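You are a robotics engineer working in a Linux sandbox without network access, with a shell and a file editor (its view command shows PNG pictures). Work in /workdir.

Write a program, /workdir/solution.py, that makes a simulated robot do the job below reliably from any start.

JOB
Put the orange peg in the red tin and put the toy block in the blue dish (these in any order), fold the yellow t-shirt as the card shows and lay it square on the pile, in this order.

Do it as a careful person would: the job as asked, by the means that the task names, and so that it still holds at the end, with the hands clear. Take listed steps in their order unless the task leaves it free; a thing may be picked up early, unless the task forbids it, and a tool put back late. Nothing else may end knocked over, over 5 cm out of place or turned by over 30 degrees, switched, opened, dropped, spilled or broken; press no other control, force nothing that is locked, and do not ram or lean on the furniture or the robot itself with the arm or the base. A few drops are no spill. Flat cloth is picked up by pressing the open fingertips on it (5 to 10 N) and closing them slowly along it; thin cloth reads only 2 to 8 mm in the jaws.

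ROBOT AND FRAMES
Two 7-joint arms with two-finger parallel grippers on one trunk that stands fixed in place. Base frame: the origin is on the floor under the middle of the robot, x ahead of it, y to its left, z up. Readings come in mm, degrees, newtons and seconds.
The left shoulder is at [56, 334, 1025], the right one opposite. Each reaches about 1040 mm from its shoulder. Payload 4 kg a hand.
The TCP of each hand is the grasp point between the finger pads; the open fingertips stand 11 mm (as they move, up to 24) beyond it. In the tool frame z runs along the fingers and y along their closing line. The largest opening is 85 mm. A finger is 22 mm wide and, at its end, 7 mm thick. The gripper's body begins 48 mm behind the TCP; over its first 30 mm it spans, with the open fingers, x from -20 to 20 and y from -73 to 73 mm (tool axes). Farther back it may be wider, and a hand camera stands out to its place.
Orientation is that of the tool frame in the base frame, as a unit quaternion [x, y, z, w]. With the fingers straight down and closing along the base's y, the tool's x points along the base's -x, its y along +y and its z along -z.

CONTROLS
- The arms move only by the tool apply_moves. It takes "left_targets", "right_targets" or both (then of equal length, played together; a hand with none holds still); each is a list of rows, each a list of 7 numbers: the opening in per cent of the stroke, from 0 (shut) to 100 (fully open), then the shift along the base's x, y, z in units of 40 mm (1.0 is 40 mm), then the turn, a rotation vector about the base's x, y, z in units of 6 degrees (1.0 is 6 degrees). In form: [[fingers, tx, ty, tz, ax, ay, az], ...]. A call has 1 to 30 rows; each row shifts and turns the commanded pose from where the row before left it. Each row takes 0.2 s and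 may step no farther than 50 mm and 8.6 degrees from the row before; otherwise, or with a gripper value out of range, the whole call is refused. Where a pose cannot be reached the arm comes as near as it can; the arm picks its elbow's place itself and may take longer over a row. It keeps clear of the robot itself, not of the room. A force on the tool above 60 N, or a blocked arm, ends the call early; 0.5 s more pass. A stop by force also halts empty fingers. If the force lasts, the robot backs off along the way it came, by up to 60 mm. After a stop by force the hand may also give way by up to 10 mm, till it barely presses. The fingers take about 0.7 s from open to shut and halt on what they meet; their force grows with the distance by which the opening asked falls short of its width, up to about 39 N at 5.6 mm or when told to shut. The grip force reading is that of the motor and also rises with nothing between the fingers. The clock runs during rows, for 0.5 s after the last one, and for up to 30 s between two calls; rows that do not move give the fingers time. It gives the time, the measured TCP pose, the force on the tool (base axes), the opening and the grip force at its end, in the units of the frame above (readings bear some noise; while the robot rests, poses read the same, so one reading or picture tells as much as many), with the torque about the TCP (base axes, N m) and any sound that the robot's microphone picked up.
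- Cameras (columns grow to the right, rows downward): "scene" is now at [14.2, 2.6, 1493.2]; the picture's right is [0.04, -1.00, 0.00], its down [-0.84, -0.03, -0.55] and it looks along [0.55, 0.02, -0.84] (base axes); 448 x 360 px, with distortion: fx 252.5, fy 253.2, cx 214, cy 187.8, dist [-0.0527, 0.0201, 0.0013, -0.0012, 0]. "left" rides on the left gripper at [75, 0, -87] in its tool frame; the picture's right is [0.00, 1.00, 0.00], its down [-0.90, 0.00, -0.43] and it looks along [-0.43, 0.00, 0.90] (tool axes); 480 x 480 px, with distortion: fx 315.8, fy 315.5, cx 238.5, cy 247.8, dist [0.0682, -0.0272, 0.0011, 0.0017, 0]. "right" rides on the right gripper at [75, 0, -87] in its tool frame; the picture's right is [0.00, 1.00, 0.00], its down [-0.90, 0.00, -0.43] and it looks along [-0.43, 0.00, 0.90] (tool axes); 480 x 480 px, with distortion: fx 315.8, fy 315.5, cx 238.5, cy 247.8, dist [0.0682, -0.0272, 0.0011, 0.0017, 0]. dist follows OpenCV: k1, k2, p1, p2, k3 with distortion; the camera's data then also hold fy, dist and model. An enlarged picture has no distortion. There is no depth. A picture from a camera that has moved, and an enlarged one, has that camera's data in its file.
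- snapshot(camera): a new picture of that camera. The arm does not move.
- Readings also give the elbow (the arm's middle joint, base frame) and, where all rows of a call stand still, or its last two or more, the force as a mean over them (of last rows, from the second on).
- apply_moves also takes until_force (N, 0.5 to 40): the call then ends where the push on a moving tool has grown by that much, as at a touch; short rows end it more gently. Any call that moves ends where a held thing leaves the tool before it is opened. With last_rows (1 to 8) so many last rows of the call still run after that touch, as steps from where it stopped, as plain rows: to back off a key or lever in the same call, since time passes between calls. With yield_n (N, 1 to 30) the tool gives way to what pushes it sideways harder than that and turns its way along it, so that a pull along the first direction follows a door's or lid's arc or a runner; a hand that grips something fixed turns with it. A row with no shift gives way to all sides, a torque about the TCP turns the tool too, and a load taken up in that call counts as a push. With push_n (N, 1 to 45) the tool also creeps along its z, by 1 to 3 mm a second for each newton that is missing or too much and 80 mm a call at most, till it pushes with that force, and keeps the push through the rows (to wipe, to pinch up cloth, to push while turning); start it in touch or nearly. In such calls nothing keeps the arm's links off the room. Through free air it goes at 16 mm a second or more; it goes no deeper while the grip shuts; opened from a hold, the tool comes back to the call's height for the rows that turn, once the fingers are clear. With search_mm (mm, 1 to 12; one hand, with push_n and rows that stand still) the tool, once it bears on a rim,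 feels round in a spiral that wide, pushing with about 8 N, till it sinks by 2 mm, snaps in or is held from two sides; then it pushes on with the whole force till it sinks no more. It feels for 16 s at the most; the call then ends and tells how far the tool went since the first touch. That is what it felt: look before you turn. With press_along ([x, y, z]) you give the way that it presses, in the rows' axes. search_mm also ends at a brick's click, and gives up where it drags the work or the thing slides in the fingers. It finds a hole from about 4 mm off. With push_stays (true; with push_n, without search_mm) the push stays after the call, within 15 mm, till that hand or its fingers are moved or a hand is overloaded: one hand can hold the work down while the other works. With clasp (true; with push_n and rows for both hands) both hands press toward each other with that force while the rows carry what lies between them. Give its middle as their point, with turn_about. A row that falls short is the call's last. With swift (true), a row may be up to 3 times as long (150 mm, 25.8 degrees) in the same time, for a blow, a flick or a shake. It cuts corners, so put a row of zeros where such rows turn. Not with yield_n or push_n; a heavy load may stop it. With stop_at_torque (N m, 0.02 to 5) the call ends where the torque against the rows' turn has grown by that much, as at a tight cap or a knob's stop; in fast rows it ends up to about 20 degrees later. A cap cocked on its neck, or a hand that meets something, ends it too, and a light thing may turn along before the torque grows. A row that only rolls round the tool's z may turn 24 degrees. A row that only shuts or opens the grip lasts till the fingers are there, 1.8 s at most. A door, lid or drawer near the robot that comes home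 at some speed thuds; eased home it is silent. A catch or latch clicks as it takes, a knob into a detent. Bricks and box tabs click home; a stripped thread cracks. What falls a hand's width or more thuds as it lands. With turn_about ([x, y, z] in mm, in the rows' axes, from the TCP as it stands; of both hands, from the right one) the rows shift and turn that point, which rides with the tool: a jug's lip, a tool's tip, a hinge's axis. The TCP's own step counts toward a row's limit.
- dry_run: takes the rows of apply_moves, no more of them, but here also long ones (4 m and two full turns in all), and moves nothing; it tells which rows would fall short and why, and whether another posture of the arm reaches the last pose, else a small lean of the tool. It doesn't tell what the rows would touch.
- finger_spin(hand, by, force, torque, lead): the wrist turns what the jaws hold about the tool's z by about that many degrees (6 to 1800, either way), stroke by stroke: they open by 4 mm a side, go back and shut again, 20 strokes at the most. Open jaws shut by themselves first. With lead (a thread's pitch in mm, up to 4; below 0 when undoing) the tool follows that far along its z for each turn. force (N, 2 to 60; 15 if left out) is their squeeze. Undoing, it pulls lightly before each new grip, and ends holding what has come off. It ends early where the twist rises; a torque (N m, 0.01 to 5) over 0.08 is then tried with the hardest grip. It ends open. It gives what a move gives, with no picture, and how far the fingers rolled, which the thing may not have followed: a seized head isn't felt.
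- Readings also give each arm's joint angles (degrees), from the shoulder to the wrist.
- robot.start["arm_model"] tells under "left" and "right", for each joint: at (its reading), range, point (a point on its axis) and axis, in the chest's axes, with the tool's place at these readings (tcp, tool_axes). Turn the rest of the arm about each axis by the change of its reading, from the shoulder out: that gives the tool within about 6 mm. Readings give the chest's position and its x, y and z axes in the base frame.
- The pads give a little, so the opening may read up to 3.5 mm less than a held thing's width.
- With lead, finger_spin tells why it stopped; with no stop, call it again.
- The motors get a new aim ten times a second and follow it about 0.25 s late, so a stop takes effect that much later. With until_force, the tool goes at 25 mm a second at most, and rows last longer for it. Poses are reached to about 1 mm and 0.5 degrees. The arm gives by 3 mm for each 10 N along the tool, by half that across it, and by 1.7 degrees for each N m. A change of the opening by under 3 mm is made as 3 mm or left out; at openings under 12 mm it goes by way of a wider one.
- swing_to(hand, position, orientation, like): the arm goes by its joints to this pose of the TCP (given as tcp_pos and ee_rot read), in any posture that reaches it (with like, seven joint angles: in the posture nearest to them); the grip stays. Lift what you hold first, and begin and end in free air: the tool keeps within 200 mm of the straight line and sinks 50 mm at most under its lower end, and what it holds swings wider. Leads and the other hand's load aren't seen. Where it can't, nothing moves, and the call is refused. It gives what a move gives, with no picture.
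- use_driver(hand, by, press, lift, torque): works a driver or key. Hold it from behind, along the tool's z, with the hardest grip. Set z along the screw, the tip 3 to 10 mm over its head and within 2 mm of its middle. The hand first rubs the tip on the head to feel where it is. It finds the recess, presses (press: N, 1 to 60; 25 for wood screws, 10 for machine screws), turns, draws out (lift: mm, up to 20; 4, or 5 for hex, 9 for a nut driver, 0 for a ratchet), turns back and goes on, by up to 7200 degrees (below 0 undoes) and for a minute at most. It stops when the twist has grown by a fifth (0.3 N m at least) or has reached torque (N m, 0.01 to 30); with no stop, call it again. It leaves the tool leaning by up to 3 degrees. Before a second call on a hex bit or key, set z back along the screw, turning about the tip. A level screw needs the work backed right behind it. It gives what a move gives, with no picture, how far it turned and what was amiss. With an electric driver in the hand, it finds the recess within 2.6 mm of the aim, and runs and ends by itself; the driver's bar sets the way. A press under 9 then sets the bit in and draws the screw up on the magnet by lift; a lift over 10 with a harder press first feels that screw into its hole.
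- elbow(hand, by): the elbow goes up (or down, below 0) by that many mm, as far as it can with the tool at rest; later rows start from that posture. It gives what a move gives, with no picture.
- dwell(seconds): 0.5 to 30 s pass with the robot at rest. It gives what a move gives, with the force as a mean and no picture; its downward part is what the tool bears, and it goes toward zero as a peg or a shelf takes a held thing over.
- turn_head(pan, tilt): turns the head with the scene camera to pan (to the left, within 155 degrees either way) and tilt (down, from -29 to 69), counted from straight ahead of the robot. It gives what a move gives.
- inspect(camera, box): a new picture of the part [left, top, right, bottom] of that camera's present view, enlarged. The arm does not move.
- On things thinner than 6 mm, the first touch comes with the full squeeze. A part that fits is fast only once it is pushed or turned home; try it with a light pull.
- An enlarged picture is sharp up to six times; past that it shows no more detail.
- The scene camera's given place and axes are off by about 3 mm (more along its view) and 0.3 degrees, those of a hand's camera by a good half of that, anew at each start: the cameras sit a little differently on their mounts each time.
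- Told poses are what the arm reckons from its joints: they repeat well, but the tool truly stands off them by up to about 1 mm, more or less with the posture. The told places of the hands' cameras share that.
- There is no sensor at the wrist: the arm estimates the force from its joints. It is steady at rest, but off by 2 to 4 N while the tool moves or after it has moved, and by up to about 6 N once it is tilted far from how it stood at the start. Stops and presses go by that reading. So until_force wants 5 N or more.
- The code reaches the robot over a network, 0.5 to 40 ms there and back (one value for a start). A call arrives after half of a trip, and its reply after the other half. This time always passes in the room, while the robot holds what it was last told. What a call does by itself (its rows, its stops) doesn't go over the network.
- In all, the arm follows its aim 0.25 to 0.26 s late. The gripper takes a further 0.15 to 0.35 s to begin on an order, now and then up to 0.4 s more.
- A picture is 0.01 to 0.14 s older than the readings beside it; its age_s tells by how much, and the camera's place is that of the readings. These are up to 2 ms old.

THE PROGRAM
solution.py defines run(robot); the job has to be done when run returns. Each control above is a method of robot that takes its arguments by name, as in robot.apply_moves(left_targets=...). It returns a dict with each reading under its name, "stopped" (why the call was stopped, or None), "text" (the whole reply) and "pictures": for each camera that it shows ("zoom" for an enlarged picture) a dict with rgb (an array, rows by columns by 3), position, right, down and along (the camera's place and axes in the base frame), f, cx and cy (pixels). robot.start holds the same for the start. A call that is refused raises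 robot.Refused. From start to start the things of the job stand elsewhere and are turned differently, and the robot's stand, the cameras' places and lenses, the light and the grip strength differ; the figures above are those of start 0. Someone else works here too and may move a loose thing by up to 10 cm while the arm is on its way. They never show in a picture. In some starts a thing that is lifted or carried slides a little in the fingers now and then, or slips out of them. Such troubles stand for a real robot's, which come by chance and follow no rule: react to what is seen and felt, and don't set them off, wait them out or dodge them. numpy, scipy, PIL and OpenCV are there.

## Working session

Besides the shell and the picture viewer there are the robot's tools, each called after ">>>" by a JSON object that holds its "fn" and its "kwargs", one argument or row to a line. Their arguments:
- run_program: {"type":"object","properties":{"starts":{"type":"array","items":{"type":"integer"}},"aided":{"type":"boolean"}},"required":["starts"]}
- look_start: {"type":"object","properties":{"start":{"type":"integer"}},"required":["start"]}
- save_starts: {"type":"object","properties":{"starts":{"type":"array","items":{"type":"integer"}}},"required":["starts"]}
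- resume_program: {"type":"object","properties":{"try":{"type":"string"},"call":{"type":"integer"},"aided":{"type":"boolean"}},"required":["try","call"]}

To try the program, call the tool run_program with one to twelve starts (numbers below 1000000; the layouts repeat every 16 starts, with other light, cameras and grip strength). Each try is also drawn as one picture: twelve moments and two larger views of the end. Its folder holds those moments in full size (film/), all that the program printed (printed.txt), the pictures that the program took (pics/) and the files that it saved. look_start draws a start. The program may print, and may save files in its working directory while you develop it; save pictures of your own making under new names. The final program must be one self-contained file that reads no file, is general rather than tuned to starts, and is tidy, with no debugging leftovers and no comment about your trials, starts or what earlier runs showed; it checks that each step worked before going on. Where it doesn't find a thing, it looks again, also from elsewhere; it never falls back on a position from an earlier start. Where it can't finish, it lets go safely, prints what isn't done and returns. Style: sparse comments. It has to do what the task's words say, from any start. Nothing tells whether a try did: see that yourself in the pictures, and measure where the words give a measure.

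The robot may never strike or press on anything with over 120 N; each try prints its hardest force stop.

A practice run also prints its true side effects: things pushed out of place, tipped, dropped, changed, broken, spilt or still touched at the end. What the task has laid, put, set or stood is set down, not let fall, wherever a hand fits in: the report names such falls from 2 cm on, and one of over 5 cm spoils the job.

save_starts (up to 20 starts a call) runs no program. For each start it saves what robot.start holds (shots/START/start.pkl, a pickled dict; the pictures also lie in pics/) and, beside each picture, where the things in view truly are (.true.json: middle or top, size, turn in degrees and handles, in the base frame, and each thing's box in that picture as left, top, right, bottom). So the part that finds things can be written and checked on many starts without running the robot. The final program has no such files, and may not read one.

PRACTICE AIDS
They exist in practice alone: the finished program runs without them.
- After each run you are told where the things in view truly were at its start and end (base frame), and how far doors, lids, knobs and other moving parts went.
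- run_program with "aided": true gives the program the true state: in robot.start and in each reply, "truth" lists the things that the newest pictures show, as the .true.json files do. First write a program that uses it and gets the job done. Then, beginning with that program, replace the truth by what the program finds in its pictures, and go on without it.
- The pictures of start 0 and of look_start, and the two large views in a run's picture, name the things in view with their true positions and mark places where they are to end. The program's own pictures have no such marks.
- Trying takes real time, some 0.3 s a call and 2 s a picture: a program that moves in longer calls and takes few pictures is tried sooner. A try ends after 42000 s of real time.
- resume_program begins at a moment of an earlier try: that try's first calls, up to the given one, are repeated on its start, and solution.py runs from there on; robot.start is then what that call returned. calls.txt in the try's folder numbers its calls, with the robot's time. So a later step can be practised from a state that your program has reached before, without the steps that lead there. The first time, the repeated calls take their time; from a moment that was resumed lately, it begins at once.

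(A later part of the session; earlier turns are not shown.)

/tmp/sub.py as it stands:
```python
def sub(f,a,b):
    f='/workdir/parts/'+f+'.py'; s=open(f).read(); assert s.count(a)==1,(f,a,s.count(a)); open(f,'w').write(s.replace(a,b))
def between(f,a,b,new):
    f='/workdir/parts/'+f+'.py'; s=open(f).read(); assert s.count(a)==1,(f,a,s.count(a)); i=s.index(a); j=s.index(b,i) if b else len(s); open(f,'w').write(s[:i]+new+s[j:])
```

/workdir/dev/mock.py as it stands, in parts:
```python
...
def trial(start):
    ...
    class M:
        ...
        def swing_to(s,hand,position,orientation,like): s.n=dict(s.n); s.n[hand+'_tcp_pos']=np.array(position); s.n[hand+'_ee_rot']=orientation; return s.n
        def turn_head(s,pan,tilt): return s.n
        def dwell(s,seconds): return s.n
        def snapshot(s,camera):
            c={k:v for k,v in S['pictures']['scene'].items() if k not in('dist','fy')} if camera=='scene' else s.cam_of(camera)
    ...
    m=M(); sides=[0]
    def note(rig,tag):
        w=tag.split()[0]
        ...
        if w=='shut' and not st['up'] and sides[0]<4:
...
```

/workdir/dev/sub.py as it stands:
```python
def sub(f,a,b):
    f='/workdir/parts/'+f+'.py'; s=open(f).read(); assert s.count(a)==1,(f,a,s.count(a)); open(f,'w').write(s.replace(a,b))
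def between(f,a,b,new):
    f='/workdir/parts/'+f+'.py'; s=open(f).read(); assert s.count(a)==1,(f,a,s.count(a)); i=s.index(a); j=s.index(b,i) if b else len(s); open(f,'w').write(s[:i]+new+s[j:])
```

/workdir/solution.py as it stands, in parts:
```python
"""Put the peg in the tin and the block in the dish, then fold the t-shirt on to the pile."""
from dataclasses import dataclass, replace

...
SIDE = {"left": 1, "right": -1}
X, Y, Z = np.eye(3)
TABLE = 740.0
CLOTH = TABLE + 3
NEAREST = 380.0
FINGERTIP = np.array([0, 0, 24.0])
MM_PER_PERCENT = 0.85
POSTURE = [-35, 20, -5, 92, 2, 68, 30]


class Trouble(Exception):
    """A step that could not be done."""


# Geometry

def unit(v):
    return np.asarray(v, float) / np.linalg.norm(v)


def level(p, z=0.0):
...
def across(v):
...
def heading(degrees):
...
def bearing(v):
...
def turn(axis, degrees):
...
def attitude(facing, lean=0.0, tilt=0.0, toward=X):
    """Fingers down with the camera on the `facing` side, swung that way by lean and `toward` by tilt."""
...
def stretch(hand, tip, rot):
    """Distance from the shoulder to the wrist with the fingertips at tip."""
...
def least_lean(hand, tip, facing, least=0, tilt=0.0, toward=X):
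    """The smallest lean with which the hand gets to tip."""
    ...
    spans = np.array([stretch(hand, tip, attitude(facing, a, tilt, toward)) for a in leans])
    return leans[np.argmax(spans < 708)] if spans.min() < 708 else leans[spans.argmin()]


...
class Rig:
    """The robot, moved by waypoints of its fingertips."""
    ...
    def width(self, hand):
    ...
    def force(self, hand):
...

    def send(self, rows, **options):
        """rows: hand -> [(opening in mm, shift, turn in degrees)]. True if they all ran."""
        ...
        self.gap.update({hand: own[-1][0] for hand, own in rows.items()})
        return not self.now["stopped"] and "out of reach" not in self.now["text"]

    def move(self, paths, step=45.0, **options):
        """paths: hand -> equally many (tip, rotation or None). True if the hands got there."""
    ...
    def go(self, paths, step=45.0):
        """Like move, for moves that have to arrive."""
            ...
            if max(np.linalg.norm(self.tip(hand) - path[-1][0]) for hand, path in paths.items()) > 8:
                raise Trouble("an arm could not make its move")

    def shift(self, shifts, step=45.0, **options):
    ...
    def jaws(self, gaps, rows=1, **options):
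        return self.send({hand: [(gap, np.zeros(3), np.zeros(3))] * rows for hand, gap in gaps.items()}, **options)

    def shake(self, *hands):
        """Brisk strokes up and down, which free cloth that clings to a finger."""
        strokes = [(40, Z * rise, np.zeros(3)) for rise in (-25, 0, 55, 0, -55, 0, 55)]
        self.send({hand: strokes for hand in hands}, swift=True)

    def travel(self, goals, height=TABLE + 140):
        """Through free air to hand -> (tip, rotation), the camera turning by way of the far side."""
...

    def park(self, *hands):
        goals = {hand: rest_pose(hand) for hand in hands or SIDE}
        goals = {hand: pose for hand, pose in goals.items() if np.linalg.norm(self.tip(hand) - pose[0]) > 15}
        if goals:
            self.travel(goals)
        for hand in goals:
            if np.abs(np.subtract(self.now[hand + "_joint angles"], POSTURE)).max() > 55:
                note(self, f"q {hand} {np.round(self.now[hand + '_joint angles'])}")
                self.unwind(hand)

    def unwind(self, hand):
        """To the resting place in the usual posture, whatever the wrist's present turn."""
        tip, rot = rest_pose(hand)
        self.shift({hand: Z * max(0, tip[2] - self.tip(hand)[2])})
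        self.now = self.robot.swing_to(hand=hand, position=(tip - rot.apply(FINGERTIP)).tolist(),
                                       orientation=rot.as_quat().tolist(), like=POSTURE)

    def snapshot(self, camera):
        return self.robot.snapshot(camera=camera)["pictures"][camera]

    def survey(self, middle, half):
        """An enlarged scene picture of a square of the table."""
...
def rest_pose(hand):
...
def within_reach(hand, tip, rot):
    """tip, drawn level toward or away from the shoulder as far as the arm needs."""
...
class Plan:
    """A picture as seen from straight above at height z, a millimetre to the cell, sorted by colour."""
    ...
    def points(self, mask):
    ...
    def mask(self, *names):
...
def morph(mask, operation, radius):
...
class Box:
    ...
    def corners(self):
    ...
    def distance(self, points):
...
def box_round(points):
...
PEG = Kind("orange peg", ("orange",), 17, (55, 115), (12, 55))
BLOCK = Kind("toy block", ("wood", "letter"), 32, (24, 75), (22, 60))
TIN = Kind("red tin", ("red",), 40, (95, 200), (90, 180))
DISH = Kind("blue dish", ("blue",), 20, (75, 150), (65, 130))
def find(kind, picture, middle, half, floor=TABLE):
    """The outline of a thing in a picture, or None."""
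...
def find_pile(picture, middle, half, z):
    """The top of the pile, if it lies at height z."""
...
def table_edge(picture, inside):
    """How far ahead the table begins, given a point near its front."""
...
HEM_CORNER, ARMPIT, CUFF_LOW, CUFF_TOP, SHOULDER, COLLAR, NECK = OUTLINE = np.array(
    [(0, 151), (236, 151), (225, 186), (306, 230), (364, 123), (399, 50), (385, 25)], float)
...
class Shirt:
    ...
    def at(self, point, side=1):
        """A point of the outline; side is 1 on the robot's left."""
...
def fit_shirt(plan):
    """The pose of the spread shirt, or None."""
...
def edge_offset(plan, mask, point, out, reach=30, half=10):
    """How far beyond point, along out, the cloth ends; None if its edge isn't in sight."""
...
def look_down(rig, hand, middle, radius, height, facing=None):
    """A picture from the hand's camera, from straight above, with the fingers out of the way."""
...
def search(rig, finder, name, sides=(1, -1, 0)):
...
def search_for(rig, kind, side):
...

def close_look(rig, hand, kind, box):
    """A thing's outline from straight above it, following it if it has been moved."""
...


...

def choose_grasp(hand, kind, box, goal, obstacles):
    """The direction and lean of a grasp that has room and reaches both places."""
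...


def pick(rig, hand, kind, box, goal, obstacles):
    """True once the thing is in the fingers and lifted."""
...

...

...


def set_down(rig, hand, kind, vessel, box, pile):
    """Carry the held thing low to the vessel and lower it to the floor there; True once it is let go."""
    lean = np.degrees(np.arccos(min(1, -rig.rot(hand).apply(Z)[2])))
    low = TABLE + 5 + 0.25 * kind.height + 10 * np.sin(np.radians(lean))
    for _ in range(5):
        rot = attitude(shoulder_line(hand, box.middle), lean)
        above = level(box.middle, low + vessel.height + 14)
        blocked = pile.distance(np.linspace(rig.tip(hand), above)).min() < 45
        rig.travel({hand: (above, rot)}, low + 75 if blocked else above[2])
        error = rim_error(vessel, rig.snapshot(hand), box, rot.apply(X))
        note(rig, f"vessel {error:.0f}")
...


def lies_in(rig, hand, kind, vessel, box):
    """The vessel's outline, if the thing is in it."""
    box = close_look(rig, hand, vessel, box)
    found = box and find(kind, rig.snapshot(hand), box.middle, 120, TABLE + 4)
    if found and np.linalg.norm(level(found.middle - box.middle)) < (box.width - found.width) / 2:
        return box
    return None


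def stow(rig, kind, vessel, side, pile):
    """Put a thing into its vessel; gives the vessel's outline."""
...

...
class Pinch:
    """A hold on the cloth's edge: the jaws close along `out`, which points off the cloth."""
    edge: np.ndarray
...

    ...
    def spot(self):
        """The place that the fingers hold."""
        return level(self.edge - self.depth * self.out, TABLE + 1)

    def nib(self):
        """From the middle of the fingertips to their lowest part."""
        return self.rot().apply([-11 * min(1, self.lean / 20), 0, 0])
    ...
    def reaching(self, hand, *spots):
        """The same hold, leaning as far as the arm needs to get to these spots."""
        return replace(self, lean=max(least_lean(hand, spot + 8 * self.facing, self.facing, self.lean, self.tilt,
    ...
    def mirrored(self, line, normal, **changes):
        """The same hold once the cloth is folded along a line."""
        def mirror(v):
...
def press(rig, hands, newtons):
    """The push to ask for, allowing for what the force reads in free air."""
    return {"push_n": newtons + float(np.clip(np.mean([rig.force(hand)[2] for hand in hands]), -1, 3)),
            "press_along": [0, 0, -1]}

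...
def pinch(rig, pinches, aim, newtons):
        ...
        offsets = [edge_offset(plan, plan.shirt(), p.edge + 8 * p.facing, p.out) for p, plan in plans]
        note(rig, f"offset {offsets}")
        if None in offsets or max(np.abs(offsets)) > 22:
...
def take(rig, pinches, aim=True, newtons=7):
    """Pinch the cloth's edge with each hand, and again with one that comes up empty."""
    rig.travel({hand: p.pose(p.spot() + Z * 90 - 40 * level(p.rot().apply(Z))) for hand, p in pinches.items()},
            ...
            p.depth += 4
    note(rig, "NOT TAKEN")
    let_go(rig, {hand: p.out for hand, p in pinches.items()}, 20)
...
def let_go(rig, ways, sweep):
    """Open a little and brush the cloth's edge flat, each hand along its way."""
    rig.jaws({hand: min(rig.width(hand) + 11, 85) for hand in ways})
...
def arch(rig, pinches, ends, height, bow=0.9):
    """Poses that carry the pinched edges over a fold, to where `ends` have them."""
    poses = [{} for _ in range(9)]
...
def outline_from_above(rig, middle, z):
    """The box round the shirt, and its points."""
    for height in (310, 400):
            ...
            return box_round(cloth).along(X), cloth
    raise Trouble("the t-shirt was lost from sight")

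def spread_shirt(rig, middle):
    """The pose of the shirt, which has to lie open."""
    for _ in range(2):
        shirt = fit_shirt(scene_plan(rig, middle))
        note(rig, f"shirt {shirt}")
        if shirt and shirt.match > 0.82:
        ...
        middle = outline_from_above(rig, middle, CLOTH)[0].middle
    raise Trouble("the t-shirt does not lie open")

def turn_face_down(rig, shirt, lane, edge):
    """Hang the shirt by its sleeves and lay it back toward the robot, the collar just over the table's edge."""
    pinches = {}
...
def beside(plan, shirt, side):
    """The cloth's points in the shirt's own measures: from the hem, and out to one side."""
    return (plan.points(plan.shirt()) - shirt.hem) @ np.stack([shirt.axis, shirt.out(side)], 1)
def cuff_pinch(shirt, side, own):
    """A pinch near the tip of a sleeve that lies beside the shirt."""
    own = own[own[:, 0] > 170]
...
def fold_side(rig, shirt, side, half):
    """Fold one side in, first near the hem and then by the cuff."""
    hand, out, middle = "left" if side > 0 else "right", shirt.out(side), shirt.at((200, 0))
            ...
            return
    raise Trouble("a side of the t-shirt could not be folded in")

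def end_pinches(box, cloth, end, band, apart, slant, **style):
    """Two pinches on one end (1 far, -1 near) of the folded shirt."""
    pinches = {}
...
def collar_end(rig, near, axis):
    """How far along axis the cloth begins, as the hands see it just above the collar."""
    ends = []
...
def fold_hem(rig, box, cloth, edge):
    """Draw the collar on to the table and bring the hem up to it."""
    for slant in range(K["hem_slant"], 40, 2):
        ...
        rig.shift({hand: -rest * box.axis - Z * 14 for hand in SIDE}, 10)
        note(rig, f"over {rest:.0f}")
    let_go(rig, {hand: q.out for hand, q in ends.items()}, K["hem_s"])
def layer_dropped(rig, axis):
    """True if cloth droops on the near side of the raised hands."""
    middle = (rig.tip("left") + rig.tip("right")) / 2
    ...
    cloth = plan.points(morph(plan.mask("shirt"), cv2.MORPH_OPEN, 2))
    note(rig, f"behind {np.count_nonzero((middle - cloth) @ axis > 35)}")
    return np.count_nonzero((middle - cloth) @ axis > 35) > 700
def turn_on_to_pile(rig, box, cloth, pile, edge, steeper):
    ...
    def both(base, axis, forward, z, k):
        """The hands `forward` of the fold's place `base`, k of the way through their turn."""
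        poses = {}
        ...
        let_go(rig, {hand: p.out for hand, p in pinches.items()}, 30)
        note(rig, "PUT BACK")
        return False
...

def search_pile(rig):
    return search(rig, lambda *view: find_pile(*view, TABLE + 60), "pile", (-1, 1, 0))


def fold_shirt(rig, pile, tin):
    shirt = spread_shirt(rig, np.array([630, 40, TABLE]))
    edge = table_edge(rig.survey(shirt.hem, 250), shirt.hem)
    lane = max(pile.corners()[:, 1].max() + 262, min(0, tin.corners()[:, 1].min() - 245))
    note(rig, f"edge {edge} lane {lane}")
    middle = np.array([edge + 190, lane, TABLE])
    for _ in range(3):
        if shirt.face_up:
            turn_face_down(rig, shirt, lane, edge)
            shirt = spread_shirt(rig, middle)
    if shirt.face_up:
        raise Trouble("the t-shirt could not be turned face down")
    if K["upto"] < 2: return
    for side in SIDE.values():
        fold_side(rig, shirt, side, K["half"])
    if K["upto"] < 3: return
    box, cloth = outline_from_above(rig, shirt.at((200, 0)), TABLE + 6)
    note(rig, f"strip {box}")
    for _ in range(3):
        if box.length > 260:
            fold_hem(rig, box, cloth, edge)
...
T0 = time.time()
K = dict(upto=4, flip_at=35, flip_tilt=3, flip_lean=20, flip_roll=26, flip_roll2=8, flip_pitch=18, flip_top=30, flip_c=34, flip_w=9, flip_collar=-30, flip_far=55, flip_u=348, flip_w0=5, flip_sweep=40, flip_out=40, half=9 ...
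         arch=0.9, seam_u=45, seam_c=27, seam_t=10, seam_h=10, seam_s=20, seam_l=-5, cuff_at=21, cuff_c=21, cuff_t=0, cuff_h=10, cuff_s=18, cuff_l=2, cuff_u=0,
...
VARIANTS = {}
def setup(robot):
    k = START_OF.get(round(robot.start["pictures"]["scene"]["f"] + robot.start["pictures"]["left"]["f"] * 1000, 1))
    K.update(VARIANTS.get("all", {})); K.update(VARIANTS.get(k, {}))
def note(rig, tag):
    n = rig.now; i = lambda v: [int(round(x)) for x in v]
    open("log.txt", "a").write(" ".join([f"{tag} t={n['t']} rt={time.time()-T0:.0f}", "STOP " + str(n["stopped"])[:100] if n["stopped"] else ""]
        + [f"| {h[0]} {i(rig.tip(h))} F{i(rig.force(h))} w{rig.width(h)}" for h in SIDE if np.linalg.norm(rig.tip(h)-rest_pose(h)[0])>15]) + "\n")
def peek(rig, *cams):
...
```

View /tmp/a.png

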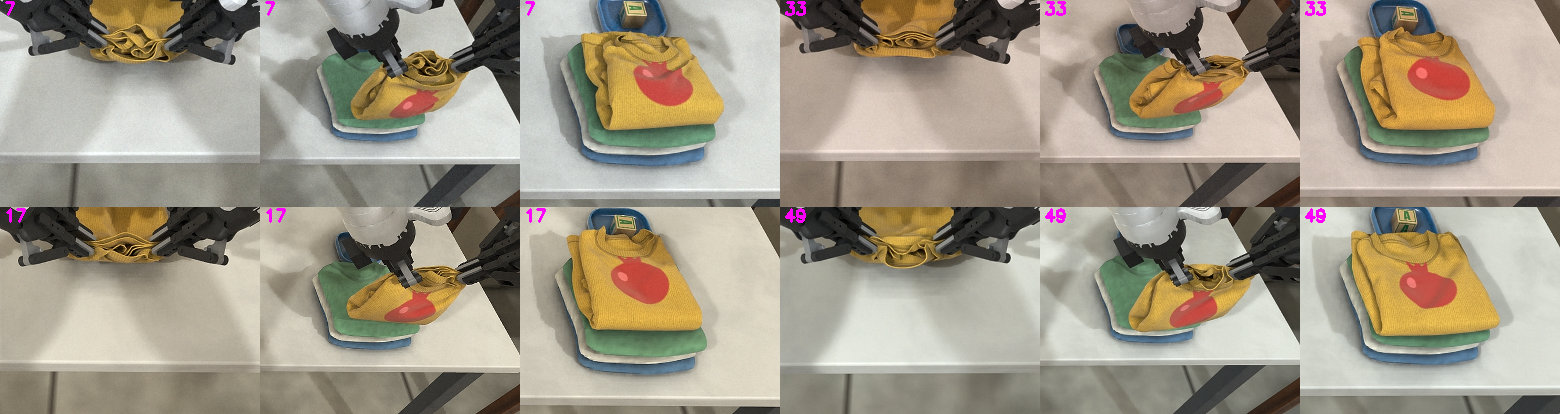

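```bash
cd /workdir; cp -r parts dev/parts_026; cd dev; python3 - <<'E'
from sub import *
# ---- a
between('a','    def unwind(self','    def snapshot','''    def unwind(self, hand):
        """To the resting place in the usual posture, whatever the wrist's present turn."""
        tip, rot = rest_pose(hand)
        self.shift({hand: Z * max(0, tip[2] - self.tip(hand)[2])})
        try:
            self.now = self.robot.swing_to(hand=hand, position=(tip - rot.apply(FINGERTIP)).tolist(),
                                           orientation=rot.as_quat().tolist(), like=POSTURE)
        except self.robot.Refused:
            self.travel({hand: (tip, rot)})

''')
between('a','    def park(self','    def unwind','''    def park(self, *hands):
        goals = {hand: rest_pose(hand) for hand in hands or SIDE}
        goals = {hand: pose for hand, pose in goals.items() if np.linalg.norm(self.tip(hand) - pose[0]) > 15}
        try:
            if goals:
                self.travel(goals)
        except Trouble:
            if self.now["stopped"]:
                raise
        for hand, (tip, _) in goals.items():
            if (np.abs(np.subtract(self.now[hand + "_joint angles"], POSTURE)).max() > 65
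                    or np.linalg.norm(self.tip(hand) - tip) > 15):
                note(self, f"q {hand} {np.round(self.now[hand + '_joint angles'])}")
                self.unwind(hand)

''')
sub('a','''    def send(self''','''    def holds(self, *hands):
        return all(self.gap[hand] == 0 and self.width(hand) > 1.1 for hand in hands)

    def send(self''')
sub('a','''        return not self.now["stopped"] and''','''        return not self.now["stopped"] and''')
sub('a','''                raise Trouble("an arm could not make its move")''','''                raise Trouble("an arm could not make its move")''')
# ---- c
between('c','def pick(','def set_down','''def pick(rig, hand, kind, box, vessel, target, pile):
    """True once the thing is in the fingers and lifted."""
    facing, lean = choose_grasp(hand, kind, box, target.middle, (pile, target))
    floor = TABLE + VESSEL_FLOOR * (target.distance(box.middle) == 0)
    rot, low = attitude(facing, lean), grip_height(kind, lean, floor)
    grasp = level(box.middle, low) + facing * np.tan(np.radians(lean)) * kind.height / 4
    clear = max(kind.height, vessel.height * (target.distance(box.middle) < 55), 60 * (pile.distance(box.middle) < 55))
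    rig.jaws({hand: min(box.width, 36) + 24})
    rig.travel({hand: (grasp + Z * 75, rot)}, TABLE + 90)
    again = find(kind, rig.snapshot(hand), box.middle, 150, floor)
    if not again or np.linalg.norm(level(again.middle - box.middle)) > 10:
        return False
    rig.go({hand: [(grasp + Z * (clear + 2), rot)]})
    if not rig.move({hand: [(grasp, rot)]}, 5, until_force=8) and rig.tip(hand)[2] > low + kind.height / 4:
        rig.shift({hand: Z * 90})
        return False
    rig.jaws({hand: 0})
    rig.shift({hand: Z * 20}, 10)
    note(rig, "picked")
    return rig.width(hand) > 5


''')
sub('c','''def choose_grasp''','''def grip_height(kind, lean, floor):
    """Where the fingertips are while they hold a thing that stands on a floor."""
    return floor + 1 + kind.height / 4 + 10 * np.sin(np.radians(lean))


def choose_grasp''')
sub('c','''    low = TABLE + 5 + 0.25 * kind.height + 10 * np.sin(np.radians(lean))
''','''    low = grip_height(kind, lean, TABLE + VESSEL_FLOOR)
''')
sub('c','low + vessel.height + 14','low + vessel.height + 11')
sub('c','''        rig.travel({hand: (above, rot)}, low + 75 if blocked else above[2])
''','''        if not rig.travel_with_load(hand, above, rot, low + 75 if blocked else above[2]):
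            return False
''') if 0 else None
sub('c','box.middle, 120, TABLE + 4)','box.middle, 120, TABLE + VESSEL_FLOOR)')
between('c','def stow(',None,'''def stow(rig, kind, vessel, side):
    """Put a thing into its vessel."""
    for _ in range(6):
        pile, target, box = search_pile(rig), search_for(rig, vessel, side), search_for(rig, kind, side)
        hand = "left" if (target.middle + box.middle)[1] > 0 else "right"
        try:
            target = close_look(rig, hand, vessel, target)
            box = target and close_look(rig, hand, kind, box)
            if not box:
                continue
            if pick(rig, hand, kind, box, vessel, target, pile):
                placed = set_down(rig, hand, kind, vessel, target, pile)
            else:
                placed = target.distance(box.middle) == 0
            if placed and lies_in(rig, hand, kind, vessel, target):
                return
        except Trouble:
            if rig.holds(hand):
                raise
        note(rig, "AGAIN")
    raise Trouble(f"the {kind.name} is not in the {vessel.name}")
''')
between('c','def lies_in(','def stow','''def lies_in(rig, hand, kind, vessel, box):
    box = close_look(rig, hand, vessel, box)
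    found = box and find(kind, rig.snapshot(hand), box.middle, 120, TABLE + VESSEL_FLOOR)
    return bool(found) and replace(box, length=box.length - 25, width=box.width - 25).distance(found.middle) == 0


''')
sub('c','''def close_look''','''def search_pile(rig):
    return search(rig, lambda *view: find_pile(*view, TABLE + 60), "pile", (-1, 1, 0))


def measure_pile(rig):
    """The top of the pile, its height from two views."""
    for height in (330, 380, 420):
        pile = search_pile(rig)
        views = [look_down(rig, "right", pile.middle + Y * y, 100, height, X) for y in (70, -70)]
        (_, left, eye), (_, right, _) = (view["position"] for view in views)
        z = pile.middle[2]
        for _ in range(2):
            boxes = [find_pile(view, pile.middle, 200, z) for view in views]
            if None in boxes:
                break
            z = eye - (eye - z) * (left - right) / (left - right - (boxes[0].middle - boxes[1].middle)[1])
        if None not in boxes and abs(z - pile.middle[2]) < 40:
            # The outline is that of the top shirt's rounded edge, half way up its thickness.
            return Box(level((boxes[0].middle + boxes[1].middle) / 2, z + 12), unit(boxes[0].axis + boxes[1].axis),
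                       boxes[0].length + 7, boxes[0].width + 7)
    raise Trouble("the pile could not be measured")


def close_look''')
sub('a','NEAREST = 380.0\n','VESSEL_FLOOR = 4.0\nNEAREST = 380.0\n')
E
cd ..; cat > parts/d.py <<'E'

# Handling cloth

@dataclass
class Pinch:
    """A hold on the cloth's edge: the jaws close along `out`, which points off the cloth."""
    edge: np.ndarray
    out: np.ndarray
    facing: np.ndarray
    lean: float
    depth: float
    tilt: float = 0.0
    thickness: float = 3.0

    def rot(self):
        return attitude(self.facing, self.lean, self.tilt, -self.out)

    def spot(self):
        """The place that the fingers hold."""
        return level(self.edge - self.depth * self.out, TABLE + 1)

    def nib(self):
        """From the middle of the fingertips to their lowest part."""
        return self.rot().apply([-11 * min(1, self.lean / 20), 0, 0])

    def pose(self, spot):
        return spot - self.nib(), self.rot()

    def reaching(self, hand, *spots):
        """The same hold, leaning as far as the arm needs to get to these spots."""
        return replace(self, lean=max(least_lean(hand, spot + 8 * self.facing, self.facing, self.lean, self.tilt,
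                                                 -self.out) for spot in spots))

    def mirrored(self, line, normal, **changes):
        """The same hold once the cloth is folded along a line."""
        def mirror(v):
            return v - 2 * (v @ normal) * normal
        return replace(self, edge=line + mirror(self.edge - line), out=mirror(self.out), facing=mirror(self.facing),
                       **changes)


def sideways(out, toward):
    return across(out) * np.sign(across(out) @ toward)


def press(rig, hands, newtons):
    """The push to ask for, allowing for what the force reads in free air."""
    return {"push_n": newtons + float(np.clip(np.mean([rig.force(hand)[2] for hand in hands]), -1, 3)),
            "press_along": [0, 0, -1]}


def pinch(rig, pinches, aim, newtons):
    """Press the open fingers on the cloth and shut them; False if its edge is not where it was."""
    gaps = {hand: p.depth + 9 for hand, p in pinches.items()}

    def above(hand, height):
        p = pinches[hand]
        return p.pose(p.spot() + p.out * gaps[hand] / 2 + Z * (p.thickness + height))

    rig.jaws(gaps)
    rig.travel({hand: above(hand, 40) for hand in pinches}, TABLE + 50)
    if aim:
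        plans = [(p, Plan(rig.snapshot(hand), p.edge, 90, TABLE + p.thickness)) for hand, p in pinches.items()]
        offsets = [edge_offset(plan, plan.shirt(), p.edge + 8 * p.facing, p.out) for p, plan in plans]
        note(rig, f"offset {offsets}")
        if None in offsets or max(np.abs(offsets)) > 22:
            return False
        error = np.linalg.pinv([p.out for p in pinches.values()]) @ offsets
        for p in pinches.values():
            p.edge = p.edge + error
    rig.go({hand: [above(hand, 18), above(hand, 2)] for hand in pinches}, 16)
    push = press(rig, pinches, newtons)
    rig.jaws(gaps, 4, **push)
    note(rig, "down")
    # The inner finger stays where it is, so that the shirt isn't dragged.
    rig.send({hand: [(gaps[hand] * k / 5, -p.out * gaps[hand] / 10, STILL) for k in range(4, -1, -1)]
              + [(0, STILL, STILL)] * 2 for hand, p in pinches.items()}, **push)
    note(rig, "shut")
    rig.shift({hand: Z * 10 for hand in pinches})
    return True


def take(rig, pinches, aim=True, newtons=7):
    """Pinch the cloth's edge with each hand, and again with one that comes up empty."""
    rig.travel({hand: p.pose(p.spot() + Z * 90 - 40 * level(p.rot().apply(Z))) for hand, p in pinches.items()},
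               TABLE + 100)
    empty = pinches
    for _ in range(4):
        if not pinch(rig, empty, aim, newtons):
            break
        empty = {hand: p for hand, p in pinches.items() if not rig.holds(hand)}
        if not empty:
            return True
        note(rig, "MISS")
        for p in empty.values():
            p.depth += 4
    note(rig, "NOT TAKEN")
    let_go(rig, {hand: p.out for hand, p in pinches.items()}, 20)
    return False


def carry(rig, poses, step=25.0):
    """Follow a list of hand -> pose, past any that is out of reach; False if the cloth got away."""
    hands = list(poses[0])

    def miss(pose):
        return max(np.linalg.norm(rig.tip(hand) - pose[hand][0]) for hand in hands)

    rest = poses
    while rest and not rig.move({hand: [pose[hand] for pose in rest] for hand in hands}, step):
        if rig.now["stopped"] or not rig.holds(*hands):
            break
        rest = rest[np.argmin([miss(pose) for pose in rest]) + 1:]
    if rig.holds(*hands) and miss(poses[-1]) > 25:
        raise Trouble("an arm could not carry the cloth")
    return rig.holds(*hands)


def let_go(rig, ways, sweep):
    """Open a little and brush the cloth's edge flat, each hand along its way."""
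    rig.jaws({hand: min(rig.width(hand) + 11, 85) for hand in ways})
    rig.move({hand: [(rig.tip(hand) + way * sweep, None),
                     (within_reach(hand, rig.tip(hand) + way * (sweep + 8) + Z * 50, rig.rot(hand)), None)]
              for hand, way in ways.items()}, 18)
    rig.shake(*ways)


def arch(rig, pinches, ends, height, bow=0.9):
    """Poses that carry the pinched edges over a fold, to where `ends` have them."""
    poses = [{} for _ in range(9)]
    for hand, p in pinches.items():
        q, rot = ends[hand], rig.rot(hand)
        start = level(rig.tip(hand) + p.nib(), TABLE)
        way, spin = q.spot() - start, (q.rot() * rot.inv()).as_rotvec()
        for pose, k in zip(poses, np.linspace(0.2, 1, 9)):
            rise = bow * np.linalg.norm(way) / 2 * np.sin(np.pi * k) + k * height
            tip = start + way * (1 - np.cos(np.pi * k)) / 2 + Z * rise - p.nib() - k * (q.nib() - p.nib())
            now = Rotation.from_rotvec(spin * k) * rot
            pose[hand] = within_reach(hand, tip, now), now
    return poses


# The t-shirt

def scene_plan(rig, middle):
    rig.park()
    return Plan(rig.survey(middle, 270), middle, 330)


def plan_from_above(rig, middle, z, height=310):
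    rig.park("left")
    return Plan(look_down(rig, "right", middle, 100, height, Y), middle, 280, z)


def outline_from_above(rig, middle, z):
    """The box round the shirt, and its points."""
    for height in (310, 400):
        plan = plan_from_above(rig, middle, z, height)
        cloth = plan.points(plan.shirt())
        if len(cloth) > 10000:
            return box_round(cloth).along(X), cloth
    raise Trouble("the t-shirt was lost from sight")


def spread_shirt(rig, middle):
    """The pose of the shirt, which has to lie open."""
    for _ in range(2):
        shirt = fit_shirt(scene_plan(rig, middle))
        note(rig, f"shirt {shirt}")
        if shirt and shirt.match > 0.82:
            return shirt
        middle = outline_from_above(rig, middle, CLOTH)[0].middle
    raise Trouble("the t-shirt does not lie open")


def turn_face_down(rig, shirt, lane, edge):
    """Hang the shirt by its sleeves and lay it back toward the robot, the collar just over the table's edge."""
    pinches = {}
    for hand, side in SIDE.items():
        inward = unit(shirt.at(SHOULDER, side) - shirt.at(CUFF_TOP, side))
        p = Pinch(shirt.at(SHOULDER, side) - 35 * inward, sideways(inward, shirt.axis), inward, 20, depth=34, tilt=3)
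        pinches[hand] = p.reaching(hand, p.spot() + 20 * p.out + Z * 40)
    if not take(rig, pinches):
        return
    spots = [rig.tip(hand) + p.nib() for hand, p in pinches.items()]
    half = np.linalg.norm(spots[0] - spots[1]) / 2
    drop = np.mean([(spot - p.edge) @ shirt.axis for spot, p in zip(spots, pinches.values())]) + SHOULDER[0] - 16
    near = edge - 30 + COLLAR[0] - drop
    far = near + drop + 55

    def both(x, height, lean=26, tilt=0, wider=5):
        while True:
            rots = {hand: attitude(-side * Y, lean, tilt) for hand, side in SIDE.items()}
            poses = {hand: ([x, lane + SIDE[hand] * (half + wider), TABLE + height] + rot.apply([10, 0, 0]), rot)
                     for hand, rot in rots.items()}
            if tilt > 60 or max(stretch(hand, *poses[hand]) for hand in SIDE) < REACH:
                return poses
            tilt += 1

    if carry(rig, [{hand: (rig.tip(hand) - 15 * X + 55 * Z, None) for hand in SIDE}, both(min(far - 105, 680), 235),
                   both(far - 40, drop + 30), both(far, drop + 30)], 35):
        rig.now = rig.robot.dwell(seconds=1.5)
        # The hem is dragged along a little, which spreads its corners.
        carry(rig, [both(far - 10, drop), both(far - 70, drop - 25), both(far - 130, drop - 60),
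                    both(far - 205, drop - 130, 20), both(near + 65, 66, 14, wider=9),
                    both(near + 15, 18, 8, 4.5, 9), both(near, 8, 8, 18, 9)], 49)
    note(rig, "low")
    if not rig.holds(*SIDE):
        set_everything_down(rig)
        return
    let_go(rig, {hand: heading(180 - side * 40) for hand, side in SIDE.items()}, 40)
    rig.shift({hand: 60 * X + 60 * Z for hand in SIDE})


def beside(plan, shirt, side):
    """The cloth's points in the shirt's own measures: from the hem, and out to one side."""
    return (plan.points(plan.shirt()) - shirt.hem) @ np.stack([shirt.axis, shirt.out(side)], 1)


def cuff_pinch(shirt, side, sleeve):
    """A pinch near the tip of a sleeve that lies beside the shirt."""
    tip, low = (sleeve[np.argmax(sleeve @ way)] for way in ((0.28, 0.96), (-0.5, 0.87)))
    way = unit(CUFF_LOW - CUFF_TOP + 2 * (low - tip))
    edge = tip + way * (21 if sleeve[:, 1].max() > CUFF_TOP[1] - 25 else 12)
    axes = np.stack([shirt.axis, shirt.out(side)])
    return Pinch(shirt.hem + edge @ axes, sideways(way @ axes, axes[1]), way @ axes, 0, depth=21)


def fold_side(rig, shirt, side, half):
    """Fold one side in, first near the hem and then by the cuff."""
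    hand, out, middle = "left" if side > 0 else "right", shirt.out(side), shirt.at((200, 0))
    line, error, flat = shirt.hem + half * out, np.zeros(3), None
    for _ in range(6):
        own = beside(scene_plan(rig, middle), shirt, side)
        sleeve, seam = own[own[:, 0] > 170], own[np.abs(own[:, 0] - 45) < 8, 1]
        if not (len(sleeve) and len(seam)):
            raise Trouble("the t-shirt no longer lies open")
        flat = flat or cuff_pinch(shirt, side, sleeve)
        note(rig, f"side {seam.max():.0f} {sleeve[:, 1].max():.0f}")
        if seam.max() > half + 30:
            seen = shirt.hem + 45 * shirt.axis + seam.max() * out
            p = Pinch(seen, out, sideways(out, X), 0, depth=27)
            q = p.mirrored(line, out, tilt=10)
            p.lean = max(p.reaching(hand, p.spot() + Z * 40).lean,
                         q.reaching(hand, q.spot() + 15 * q.out + Z * 20).lean)
            if take(rig, {hand: p}):
                error = p.edge - seen
                q = p.mirrored(line + error - 5 * out, out, tilt=10)
                carry(rig, arch(rig, {hand: p}, {hand: q}, 10))
                let_go(rig, {hand: q.out}, 20)
        elif sleeve[:, 1].max() > half + 40:
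            p = cuff_pinch(shirt, side, sleeve)
            p.edge = p.edge + error
            if take(rig, {hand: p}):
                q = flat.mirrored(line + 2 * out, out, depth=p.depth)
                q.edge = q.edge + error
                carry(rig, arch(rig, {hand: p}, {hand: q}, 10 if side > 0 else 15))
                let_go(rig, {hand: q.out}, 18)
        else:
            return
    raise Trouble("a side of the t-shirt could not be folded in")


def end_pinches(box, cloth, end, band, apart, slant, **style):
    """Two pinches on one end (1 far, -1 near) of the folded shirt."""
    pinches = {}
    for hand, side in SIDE.items():
        way, aside = box.axis * end, across(box.axis) * side
        own = (cloth - box.middle) @ np.stack([way, aside], 1)
        ends = np.concatenate([half[half[:, 0] > half[:, 0].max() - band, 1]
                               for half in (own[own[:, 1] > 0], own[own[:, 1] < 0])])
        v = (ends.min() + ends.max()) / 2 + min(apart, box.width - 45) / 2
        u = own[np.abs(own[:, 1] - v + 6) < 12, 0].max(initial=0)
        out = way * np.cos(np.radians(slant)) + aside * np.sin(np.radians(slant))
        p = Pinch(box.middle + u * way + v * aside, out, sideways(out, -aside), **style)
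        p.edge = p.edge + p.depth * (out @ aside) * aside
        pinches[hand] = p
    return pinches


def collar_end(rig, near, axis):
    """How far along axis the cloth begins, as the hands see it just above the collar."""
    ends = []
    for hand in SIDE:
        plan = Plan(rig.snapshot(hand), near, 90)
        along = plan.points(morph(plan.mask("shirt"), cv2.MORPH_OPEN, 2)) @ axis
        if len(along) > 1000:
            ends.append(np.sort(along)[15])
    return np.mean(ends) if ends else near @ axis


def fold_hem(rig, box, cloth, edge):
    """Draw the collar on to the table and bring the hem up to it."""
    for slant in range(8, 40, 2):
        pinches = end_pinches(box, cloth, 1, 50, 130, slant, lean=38, depth=26, tilt=3, thickness=6)
        if all(stretch(hand, *p.pose(p.spot() + p.out * 18 + Z * 45)) < REACH for hand, p in pinches.items()):
            break
    if not take(rig, pinches, aim=False):
        return
    hem = np.mean([p.edge for p in pinches.values()], 0)
    collar = hem - box.axis * (COLLAR[0] - 7)
    draw = box.axis * max(0, edge + 42 - collar[0])
    ends = {}
    for hand, p in pinches.items():
        ends[hand] = q = p.mirrored((hem + collar + HEM_SHORT * box.axis) / 2, box.axis, tilt=10)
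        q.edge = q.edge + draw + across(box.axis) * SIDE[hand]
    drawn = {hand: (rig.tip(hand) + draw + Z * 10, turn(-Y, draw[0] / 4) * rig.rot(hand)) for hand in SIDE}
    if carry(rig, [drawn], 15) and carry(rig, arch(rig, pinches, ends, 34, 0.98)):
        rest = np.clip((collar + draw) @ box.axis - collar_end(rig, collar + draw, box.axis), -20, 20)
        rig.shift({hand: -rest * box.axis - Z * 14 for hand in SIDE}, 10)
        note(rig, f"over {rest:.0f}")
    let_go(rig, {hand: q.out for hand, q in ends.items()}, 22)


def layer_dropped(rig, axis):
    """True if cloth droops on the near side of the raised hands."""
    middle = (rig.tip("left") + rig.tip("right")) / 2
    plan = Plan(rig.survey(middle - 50 * axis, 130), middle, 130, middle[2])
    cloth = plan.points(morph(plan.mask("shirt"), cv2.MORPH_OPEN, 2))
    note(rig, f"behind {np.count_nonzero((middle - cloth) @ axis > 35)}")
    return np.count_nonzero((middle - cloth) @ axis > 35) > 700


def turn_on_to_pile(rig, box, cloth, pile, edge, tilt):
    """Hang the folded shirt by its shoulders and lay it on the pile, away from the robot; False if it stayed."""
    # The longer the folded shirt, the farther back its hem lies, and the pinch has to take that too.
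    depth = np.clip(2 * box.length - COLLAR[0] + 45, 54, TOP_DEPTH)
    pinches = end_pinches(box, cloth, -1, 5, TOP_APART, TOP_SLANT, lean=36, depth=depth, tilt=tilt, thickness=8)
    for p in pinches.values():
        overhang = max(0, edge + 18 - p.edge[0])
        p.edge, p.depth = p.edge - overhang * p.out, max(30, p.depth - overhang)
    if not take(rig, pinches, aim=False, newtons=8):
        return False
    grips = {hand: rig.tip(hand) + p.nib() - box.middle for hand, p in pinches.items()}
    drop = box.length / 2 - np.mean([grip @ box.axis for grip in grips.values()])
    fold, top = box.middle + box.axis * box.length / 2, pile.middle[2]
    goal = pile.middle + pile.axis * (LAY_END - box.length / 2)

    def both(base, axis, forward, z, k):
        """The hands `forward` of the fold's place `base`, k of the way through their turn."""
        poses = {}
        for hand, p in pinches.items():
            facing = heading(bearing(axis) - SIDE[hand] * (90 + TOP_SLANT * (1 - k) - LAY_SLANT * k))
            aside = grips[hand] @ across(box.axis) + SIDE[hand] * TOP_WIDER * k
            spot = level(base + forward * axis + aside * across(axis), z)
            q = replace(p, facing=facing, out=sideways(facing, -axis), tilt=p.tilt * max(0, 1 - 1.5 * k))
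            poses[hand] = q.reaching(hand, spot + Z * 8).pose(spot)
        return poses

    def raised(degrees):
        a = np.radians(degrees)
        return both(fold, box.axis, -drop * np.cos(a), TABLE + 5 + 0.95 * drop * np.sin(a), degrees / 180)

    if not carry(rig, [raised(15), raised(30)]) or layer_dropped(rig, box.axis):
        back = [raised(15), both(fold, box.axis, 8 - drop, TABLE + 14, 0)]
        rig.go({hand: [pose[hand] for pose in back] for hand in SIDE}, 20)
        let_go(rig, {hand: p.out for hand, p in pinches.items()}, 30)
        note(rig, "PUT BACK")
        return False
    high = top + drop + 25
    swing = [raised(50), raised(75), both(fold, box.axis, -30, high, 0.7), both(goal, pile.axis, LAY_TOUCH, high, 0.8)]
    lay = [both(goal, pile.axis, LAY_TOUCH + k * (drop - LAY_TOUCH), top + 14 * k + (drop - 3) * (1 - k ** 1.4),
                0.8 + 0.2 * k) for k in np.linspace(0, 1, 9)]
    carry(rig, swing)
    note(rig, "hang"); rig.survey(pile.middle + Z * 100, 200)
    if not rig.holds(*SIDE):
        raise Trouble("the folded t-shirt slipped from the fingers")
    carry(rig, lay)
    note(rig, "laid")
    let_go(rig, {hand: sideways(rig.rot(hand).apply(Z), pile.axis) for hand in SIDE}, LAY_SWEEP)
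    return True


def check_on_pile(rig, pile):
    rig.park()
    note(rig, "look"); rig.survey(pile.middle, 140)
    plan = plan_from_above(rig, pile.middle, pile.middle[2] + 10)
    shirt = plan.shirt()
    if (plan.mask("red") & shirt).sum() < 800:
        raise Trouble("the t-shirt does not lie front up on the pile")
    own = (plan.points(shirt) - pile.middle) @ np.stack([pile.axis, across(pile.axis)], 1)
    size = np.array([pile.length, pile.width])
    off = np.abs([own.max(0) - size / 2, own.min(0) + size / 2, np.ptp(own, axis=0) - size]).max()
    note(rig, f"end {off:.0f}")
    if off > 25:
        raise Trouble(f"the t-shirt lies on the pile, but its size or an edge is {off:.0f} mm off")
E
cat > parts/e.py <<'E'


def fold_shirt(rig):
    pile = measure_pile(rig)
    tin = search_for(rig, TIN, 1)
    shirt = spread_shirt(rig, np.array([630, 40, TABLE]))
    edge = table_edge(rig.survey(shirt.hem, 250), shirt.hem)
    lane = max(pile.corners()[:, 1].max() + CUFF_TOP[1] + 28, min(0, tin.corners()[:, 1].min() - CUFF_TOP[1] - 15))
    note(rig, f"edge {edge} lane {lane}")
    middle = np.array([edge + 190, lane, TABLE])
    for _ in range(3):
        if shirt.face_up:
            turn_face_down(rig, shirt, lane, edge)
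            shirt = spread_shirt(rig, middle)
    if shirt.face_up:
        raise Trouble("the t-shirt could not be turned face down")

    for side in SIDE.values():
        fold_side(rig, shirt, side, pile.width / 2 - FOLD_SPREAD)

    box, cloth = outline_from_above(rig, shirt.at((200, 0)), TABLE + 6)
    note(rig, f"strip {box}")
    for _ in range(3):
        if box.length > 260:
            fold_hem(rig, box, cloth, edge)
            box, cloth = outline_from_above(rig, middle - 60 * X, TABLE + 8)
            note(rig, f"bundle {box}")
    if box.length > 260:
        raise Trouble("the hem could not be brought up to the collar")

    pile = measure_pile(rig)
    note(rig, f"pile {pile}")
    for tilt in (15, 20, 24):
        if turn_on_to_pile(rig, box, cloth, pile, edge, tilt):
            check_on_pile(rig, pile)
            return
        box, cloth = outline_from_above(rig, box.middle, TABLE + 8)
    raise Trouble("the folded t-shirt could not be lifted")


# The job

def set_everything_down(rig):
    """Lower whatever the hands hold until it rests, and open them."""
    full = [hand for hand in SIDE if rig.holds(hand)]
    if full:
        rig.shift({hand: X * max(0, NEAREST + 80 - rig.tip(hand)[0]) for hand in full})
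        rig.move({hand: [(level(rig.tip(hand), TABLE + 8), None)] for hand in full}, 10, until_force=8)
        rig.jaws({hand: min(rig.width(hand) + 20, 85) for hand in full}, 3)
        rig.shift({hand: Z * 80 for hand in full})
        rig.shake(*full)


def get_ready(rig):
    rig.now = rig.robot.turn_head(pan=0, tilt=50)
    rig.scene = rig.snapshot("scene")
    for hand in SIDE:
        rig.unwind(hand)


def attempt(rig, name, step, *arguments):
    """Do a step; if it fails, say so and let go."""
    try:
        step(rig, *arguments)
    except (Trouble, rig.robot.Refused) as trouble:
        note(rig, f"TROUBLE {name}: {trouble}")
        print(f"Not done: {name} ({trouble}).")
        with suppress(Trouble, rig.robot.Refused):
            set_everything_down(rig)


def run(robot):
    rig = Rig(robot)
    setup(robot)
    attempt(rig, "bringing the arms to rest", get_ready)
    attempt(rig, "putting the peg in the tin", stow, PEG, TIN, 1)
    attempt(rig, "putting the block in the dish", stow, BLOCK, DISH, -1)
    attempt(rig, "folding the t-shirt on to the pile", fold_shirt)
    attempt(rig, "taking the hands clear", Rig.park)
E
cd dev; python3 - <<'E'
from sub import *
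sub('a','from dataclasses','from contextlib import suppress\nfrom dataclasses')
sub('a','X, Y, Z = np.eye(3)\n','X, Y, Z = np.eye(3)\nSTILL = np.zeros(3)\n')
sub('a','MM_PER_PERCENT = 0.85\n','MM_PER_PERCENT = 0.85\nREACH = 708\n')
sub('a','spans < 708)] if spans.min() < 708','spans < REACH)] if spans.min() < REACH')
sub('a','[(gap, np.zeros(3), np.zeros(3))]','[(gap, STILL, STILL)]')
sub('a','Z * rise, np.zeros(3))','Z * rise, STILL)')
sub('a','''92, 2, 68, 30]
''','''92, 2, 68, 30]

FOLD_SPREAD = 4
HEM_SHORT = 36
TOP_DEPTH = 62
TOP_APART = 100
TOP_SLANT = 15
TOP_WIDER = 2
LAY_SLANT = 15
LAY_END = -3
LAY_TOUCH = 5
LAY_SWEEP = 48
''')
between('dev','K = dict(','def note','''def setup(robot):
    k = PICK(robot) % len(VARIANTS)
    globals().update(VARIANTS[k]); open("log.txt", "a").write(f"variant {k} \\n")
def PICK(robot):
    return int(round(robot.start["pictures"]["left"]["f"] * 10 + robot.start["pictures"]["scene"]["f"] * 10))
''')
E
cat > mk.sh <<'E'
#!/bin/bash
# usage: mk.sh '[dict(..), dict(..)]' (development build) | mk.sh final
cd /workdir
if [ "$1" = final ]; then cat parts/{a,b,c,d,e}.py | grep -vE '^\s*(note\(|setup\()' > solution.py
else cat parts/{a,b,c,d,e,dev}.py > solution.py; echo "VARIANTS = ${1:-[{\}]}" >> solution.py; fi
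python3 -c "import ast;ast.parse(open('solution.py').read())" && python3 -m pyflakes solution.py 2>&1 | head; wc -l solution.py
E
cd ..; dev/mk.sh; cat dev/mock.py | cut -c1-260
```

```text
python3.13: No module named pyflakes
1116 solution.py
import sys,json,pickle,os,traceback
os.chdir('/tmp')
src=open('/workdir/solution.py').read()
def trial(start):
    G={'__name__':'m'}; exec(src,G); np,cv2,R=G['np'],G['cv2'],G['Rotation']
    S=pickle.load(open(f'/workdir/shots/{start}/start.pkl','rb'))
    T={t['name']:t for t in json.load(open(f'/workdir/shots/{start}/pics/000_scene.true.json'))['things'] if 'centre' in t}
    oc=np.array(T['yellow t-shirt']['own_corners'],float); hem=oc[:2].mean(0); edge=440 if start==3 else 390
    pile=np.array(T['folded green t-shirt']['centre'],float); lane=max(0,pile[1]+352)
    Sh,Bx=G['Shirt'],G['Box']; X=np.array([1.,0,0])
    st={'up':1,'poly':Sh(hem,G['unit'](np.array(T['yellow t-shirt']['neck'])-hem),np.ones(2)).outline()}
    rect=lambda x,y,z,l,w: Bx(np.array([x,y,z],float),X,l,w).corners()
    def render(c,size):
        im=np.full(size[::-1]+(3,),90,np.uint8)
        def poly(P,col): cv2.fillPoly(im,[np.int32(G['project'](c,np.array(P,float))*16)],col,cv2.LINE_AA,4)
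        for x in range(edge,1000,50):
            for y in range(-700,700,50): poly(rect(x+25,y+25,740,52,52),(190,185,175))
        poly(rect(*T['red tin']['centre'],120,120),(170,60,55)); poly(rect(pile[0],pile[1],801,199,180),(90,125,100)); poly(st['poly'],(170,130,50))
        if st['up']: poly(rect(hem[0]+300,hem[1],743,60,60),(170,60,55))
        return dict(c,rgb=im)
    class M:
        start=S
        def __init__(s): s.n={k:v for k,v in S.items()}; s.n['stopped']=None; s.n['text']=''; s.reset()
        def reset(s): s.lo={h:999 for h in('left','right')}; s.hi={h:0 for h in s.lo}; s.near=999; s.low=999; s.cam=[999,-999]; s.bad={}
        def cam_of(s,h):
            r=R.from_quat(s.n[h+'_ee_rot']); return dict(position=s.n[h+'_tcp_pos']+r.apply([75,0,-87]),right=r.apply([0,1,0]),down=r.apply([-.903,0,-.43]),along=r.apply([-.43,0,.903]),f=315.,cx=240.,cy=240.)
        def apply_moves(s,left_targets=None,right_targets=None,**k):
            rows={h:r for h,r in(('left',left_targets),('right',right_targets)) if r}
            assert len({len(r) for r in rows.values()})==1 and 1<=len(list(rows.values())[0])<=30
            n=s.n=dict(s.n)
            for i in range(len(list(rows.values())[0])):
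                for h,r in rows.items():
                    r=np.array(r[i]); assert np.linalg.norm(r[1:4])*40<=(150 if k.get("swift") else 50.01) and np.linalg.norm(r[4:])*6<=8.6 and 0<=r[0]<=100,r
                    n[h+'_tcp_pos']=np.array(n[h+'_tcp_pos'])+r[1:4]*40; q=R.from_rotvec(r[4:]*6,degrees=True)*R.from_quat(n[h+'_ee_rot']); n[h+'_ee_rot']=q.as_quat(); n[h+'_gripper_width']=max(3,r[0]*.85)
                    d=G['stretch'](h,n[h+'_tcp_pos']+q.apply([0,0,24]),q); s.lo[h]=min(s.lo[h],d); s.hi[h]=max(s.hi[h],d)
                    if d>715 or d<275: s.bad[h+'/'+'<'.join(f.name for f in traceback.extract_stack()[-4:-7:-1])]=int(d)
                    b=G['bearing'](q.apply(X))*G['SIDE'][h]; s.cam=[min(s.cam[0],b),max(s.cam[1],b)]
                P=[n[h+'_tcp_pos']+R.from_quat(n[h+'_ee_rot']).apply([[0,0,-z] for z in range(60,320,20)]+[[75,0,-87]]) for h in s.lo]
                s.near=min(s.near,np.linalg.norm(P[0][:,None]-P[1][None],axis=-1).min())
            return n
        def swing_to(s,hand,position,orientation,like): s.n=dict(s.n); s.n[hand+'_tcp_pos']=np.array(position); s.n[hand+'_ee_rot']=orientation; return s.n
        def turn_head(s,pan,tilt): return s.n
        def dwell(s,seconds): return s.n
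        def snapshot(s,camera):
            c={k:v for k,v in S['pictures']['scene'].items() if k not in('dist','fy')} if camera=='scene' else s.cam_of(camera)
            return {'pictures':{camera:render(c,(448,360) if camera=='scene' else (480,480))}}
        def inspect(s,camera,box):
            c={k:v for k,v in S['pictures']['scene'].items() if k not in('dist','fy')}; k=min(448/(box[2]-box[0]),358/(box[3]-box[1]))
            c.update(f=c['f']*k,cx=(c['cx']-(box[0]+box[2])/2)*k+224,cy=(c['cy']-(box[1]+box[3])/2)*k+179); return {'pictures':{'zoom':render(c,(448,358))}}
    m=M(); sides=[0]
    def note(rig,tag):
        w=tag.split()[0]
        if w in('low','strip','bundle','end','TROUBLE') : print(f"  {w:6}",'L %3d-%3d R %3d-%3d near %3d cam %d..%d'%(m.lo['left'],m.hi['left'],m.lo['right'],m.hi['right'],m.near,*m.cam),m.bad or '',tag if w=='TROUBLE' else ''); m.reset()
        if w=='low': st['poly']=Sh(np.array([edge+370,lane,743.]),-X,np.ones(2)).outline(); st['up']=0
        if w=='shut' and not st['up'] and sides[0]<4:
            P=st['poly']; sg=1 if sides[0]<2 else -1; k=((P[:,1]-lane)*sg>90)&((P[:,0]>edge+300)|(sides[0]%2==1)); P[k,1]=lane+90*sg; sides[0]+=1
        if w=='over': st['poly']=rect(edge+128,lane,750,198,180)
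        if w=='laid': st['poly']=rect(pile[0],pile[1],811,198,180)
    G['note']=note; G['left_behind']=lambda *a:False; G['stow']=lambda *a:Bx(np.array(T['red tin']['centre'],float),X,120,120); print('start',start); G['run'](m)
for a in sys.argv[1:]: trial(int(a))
```

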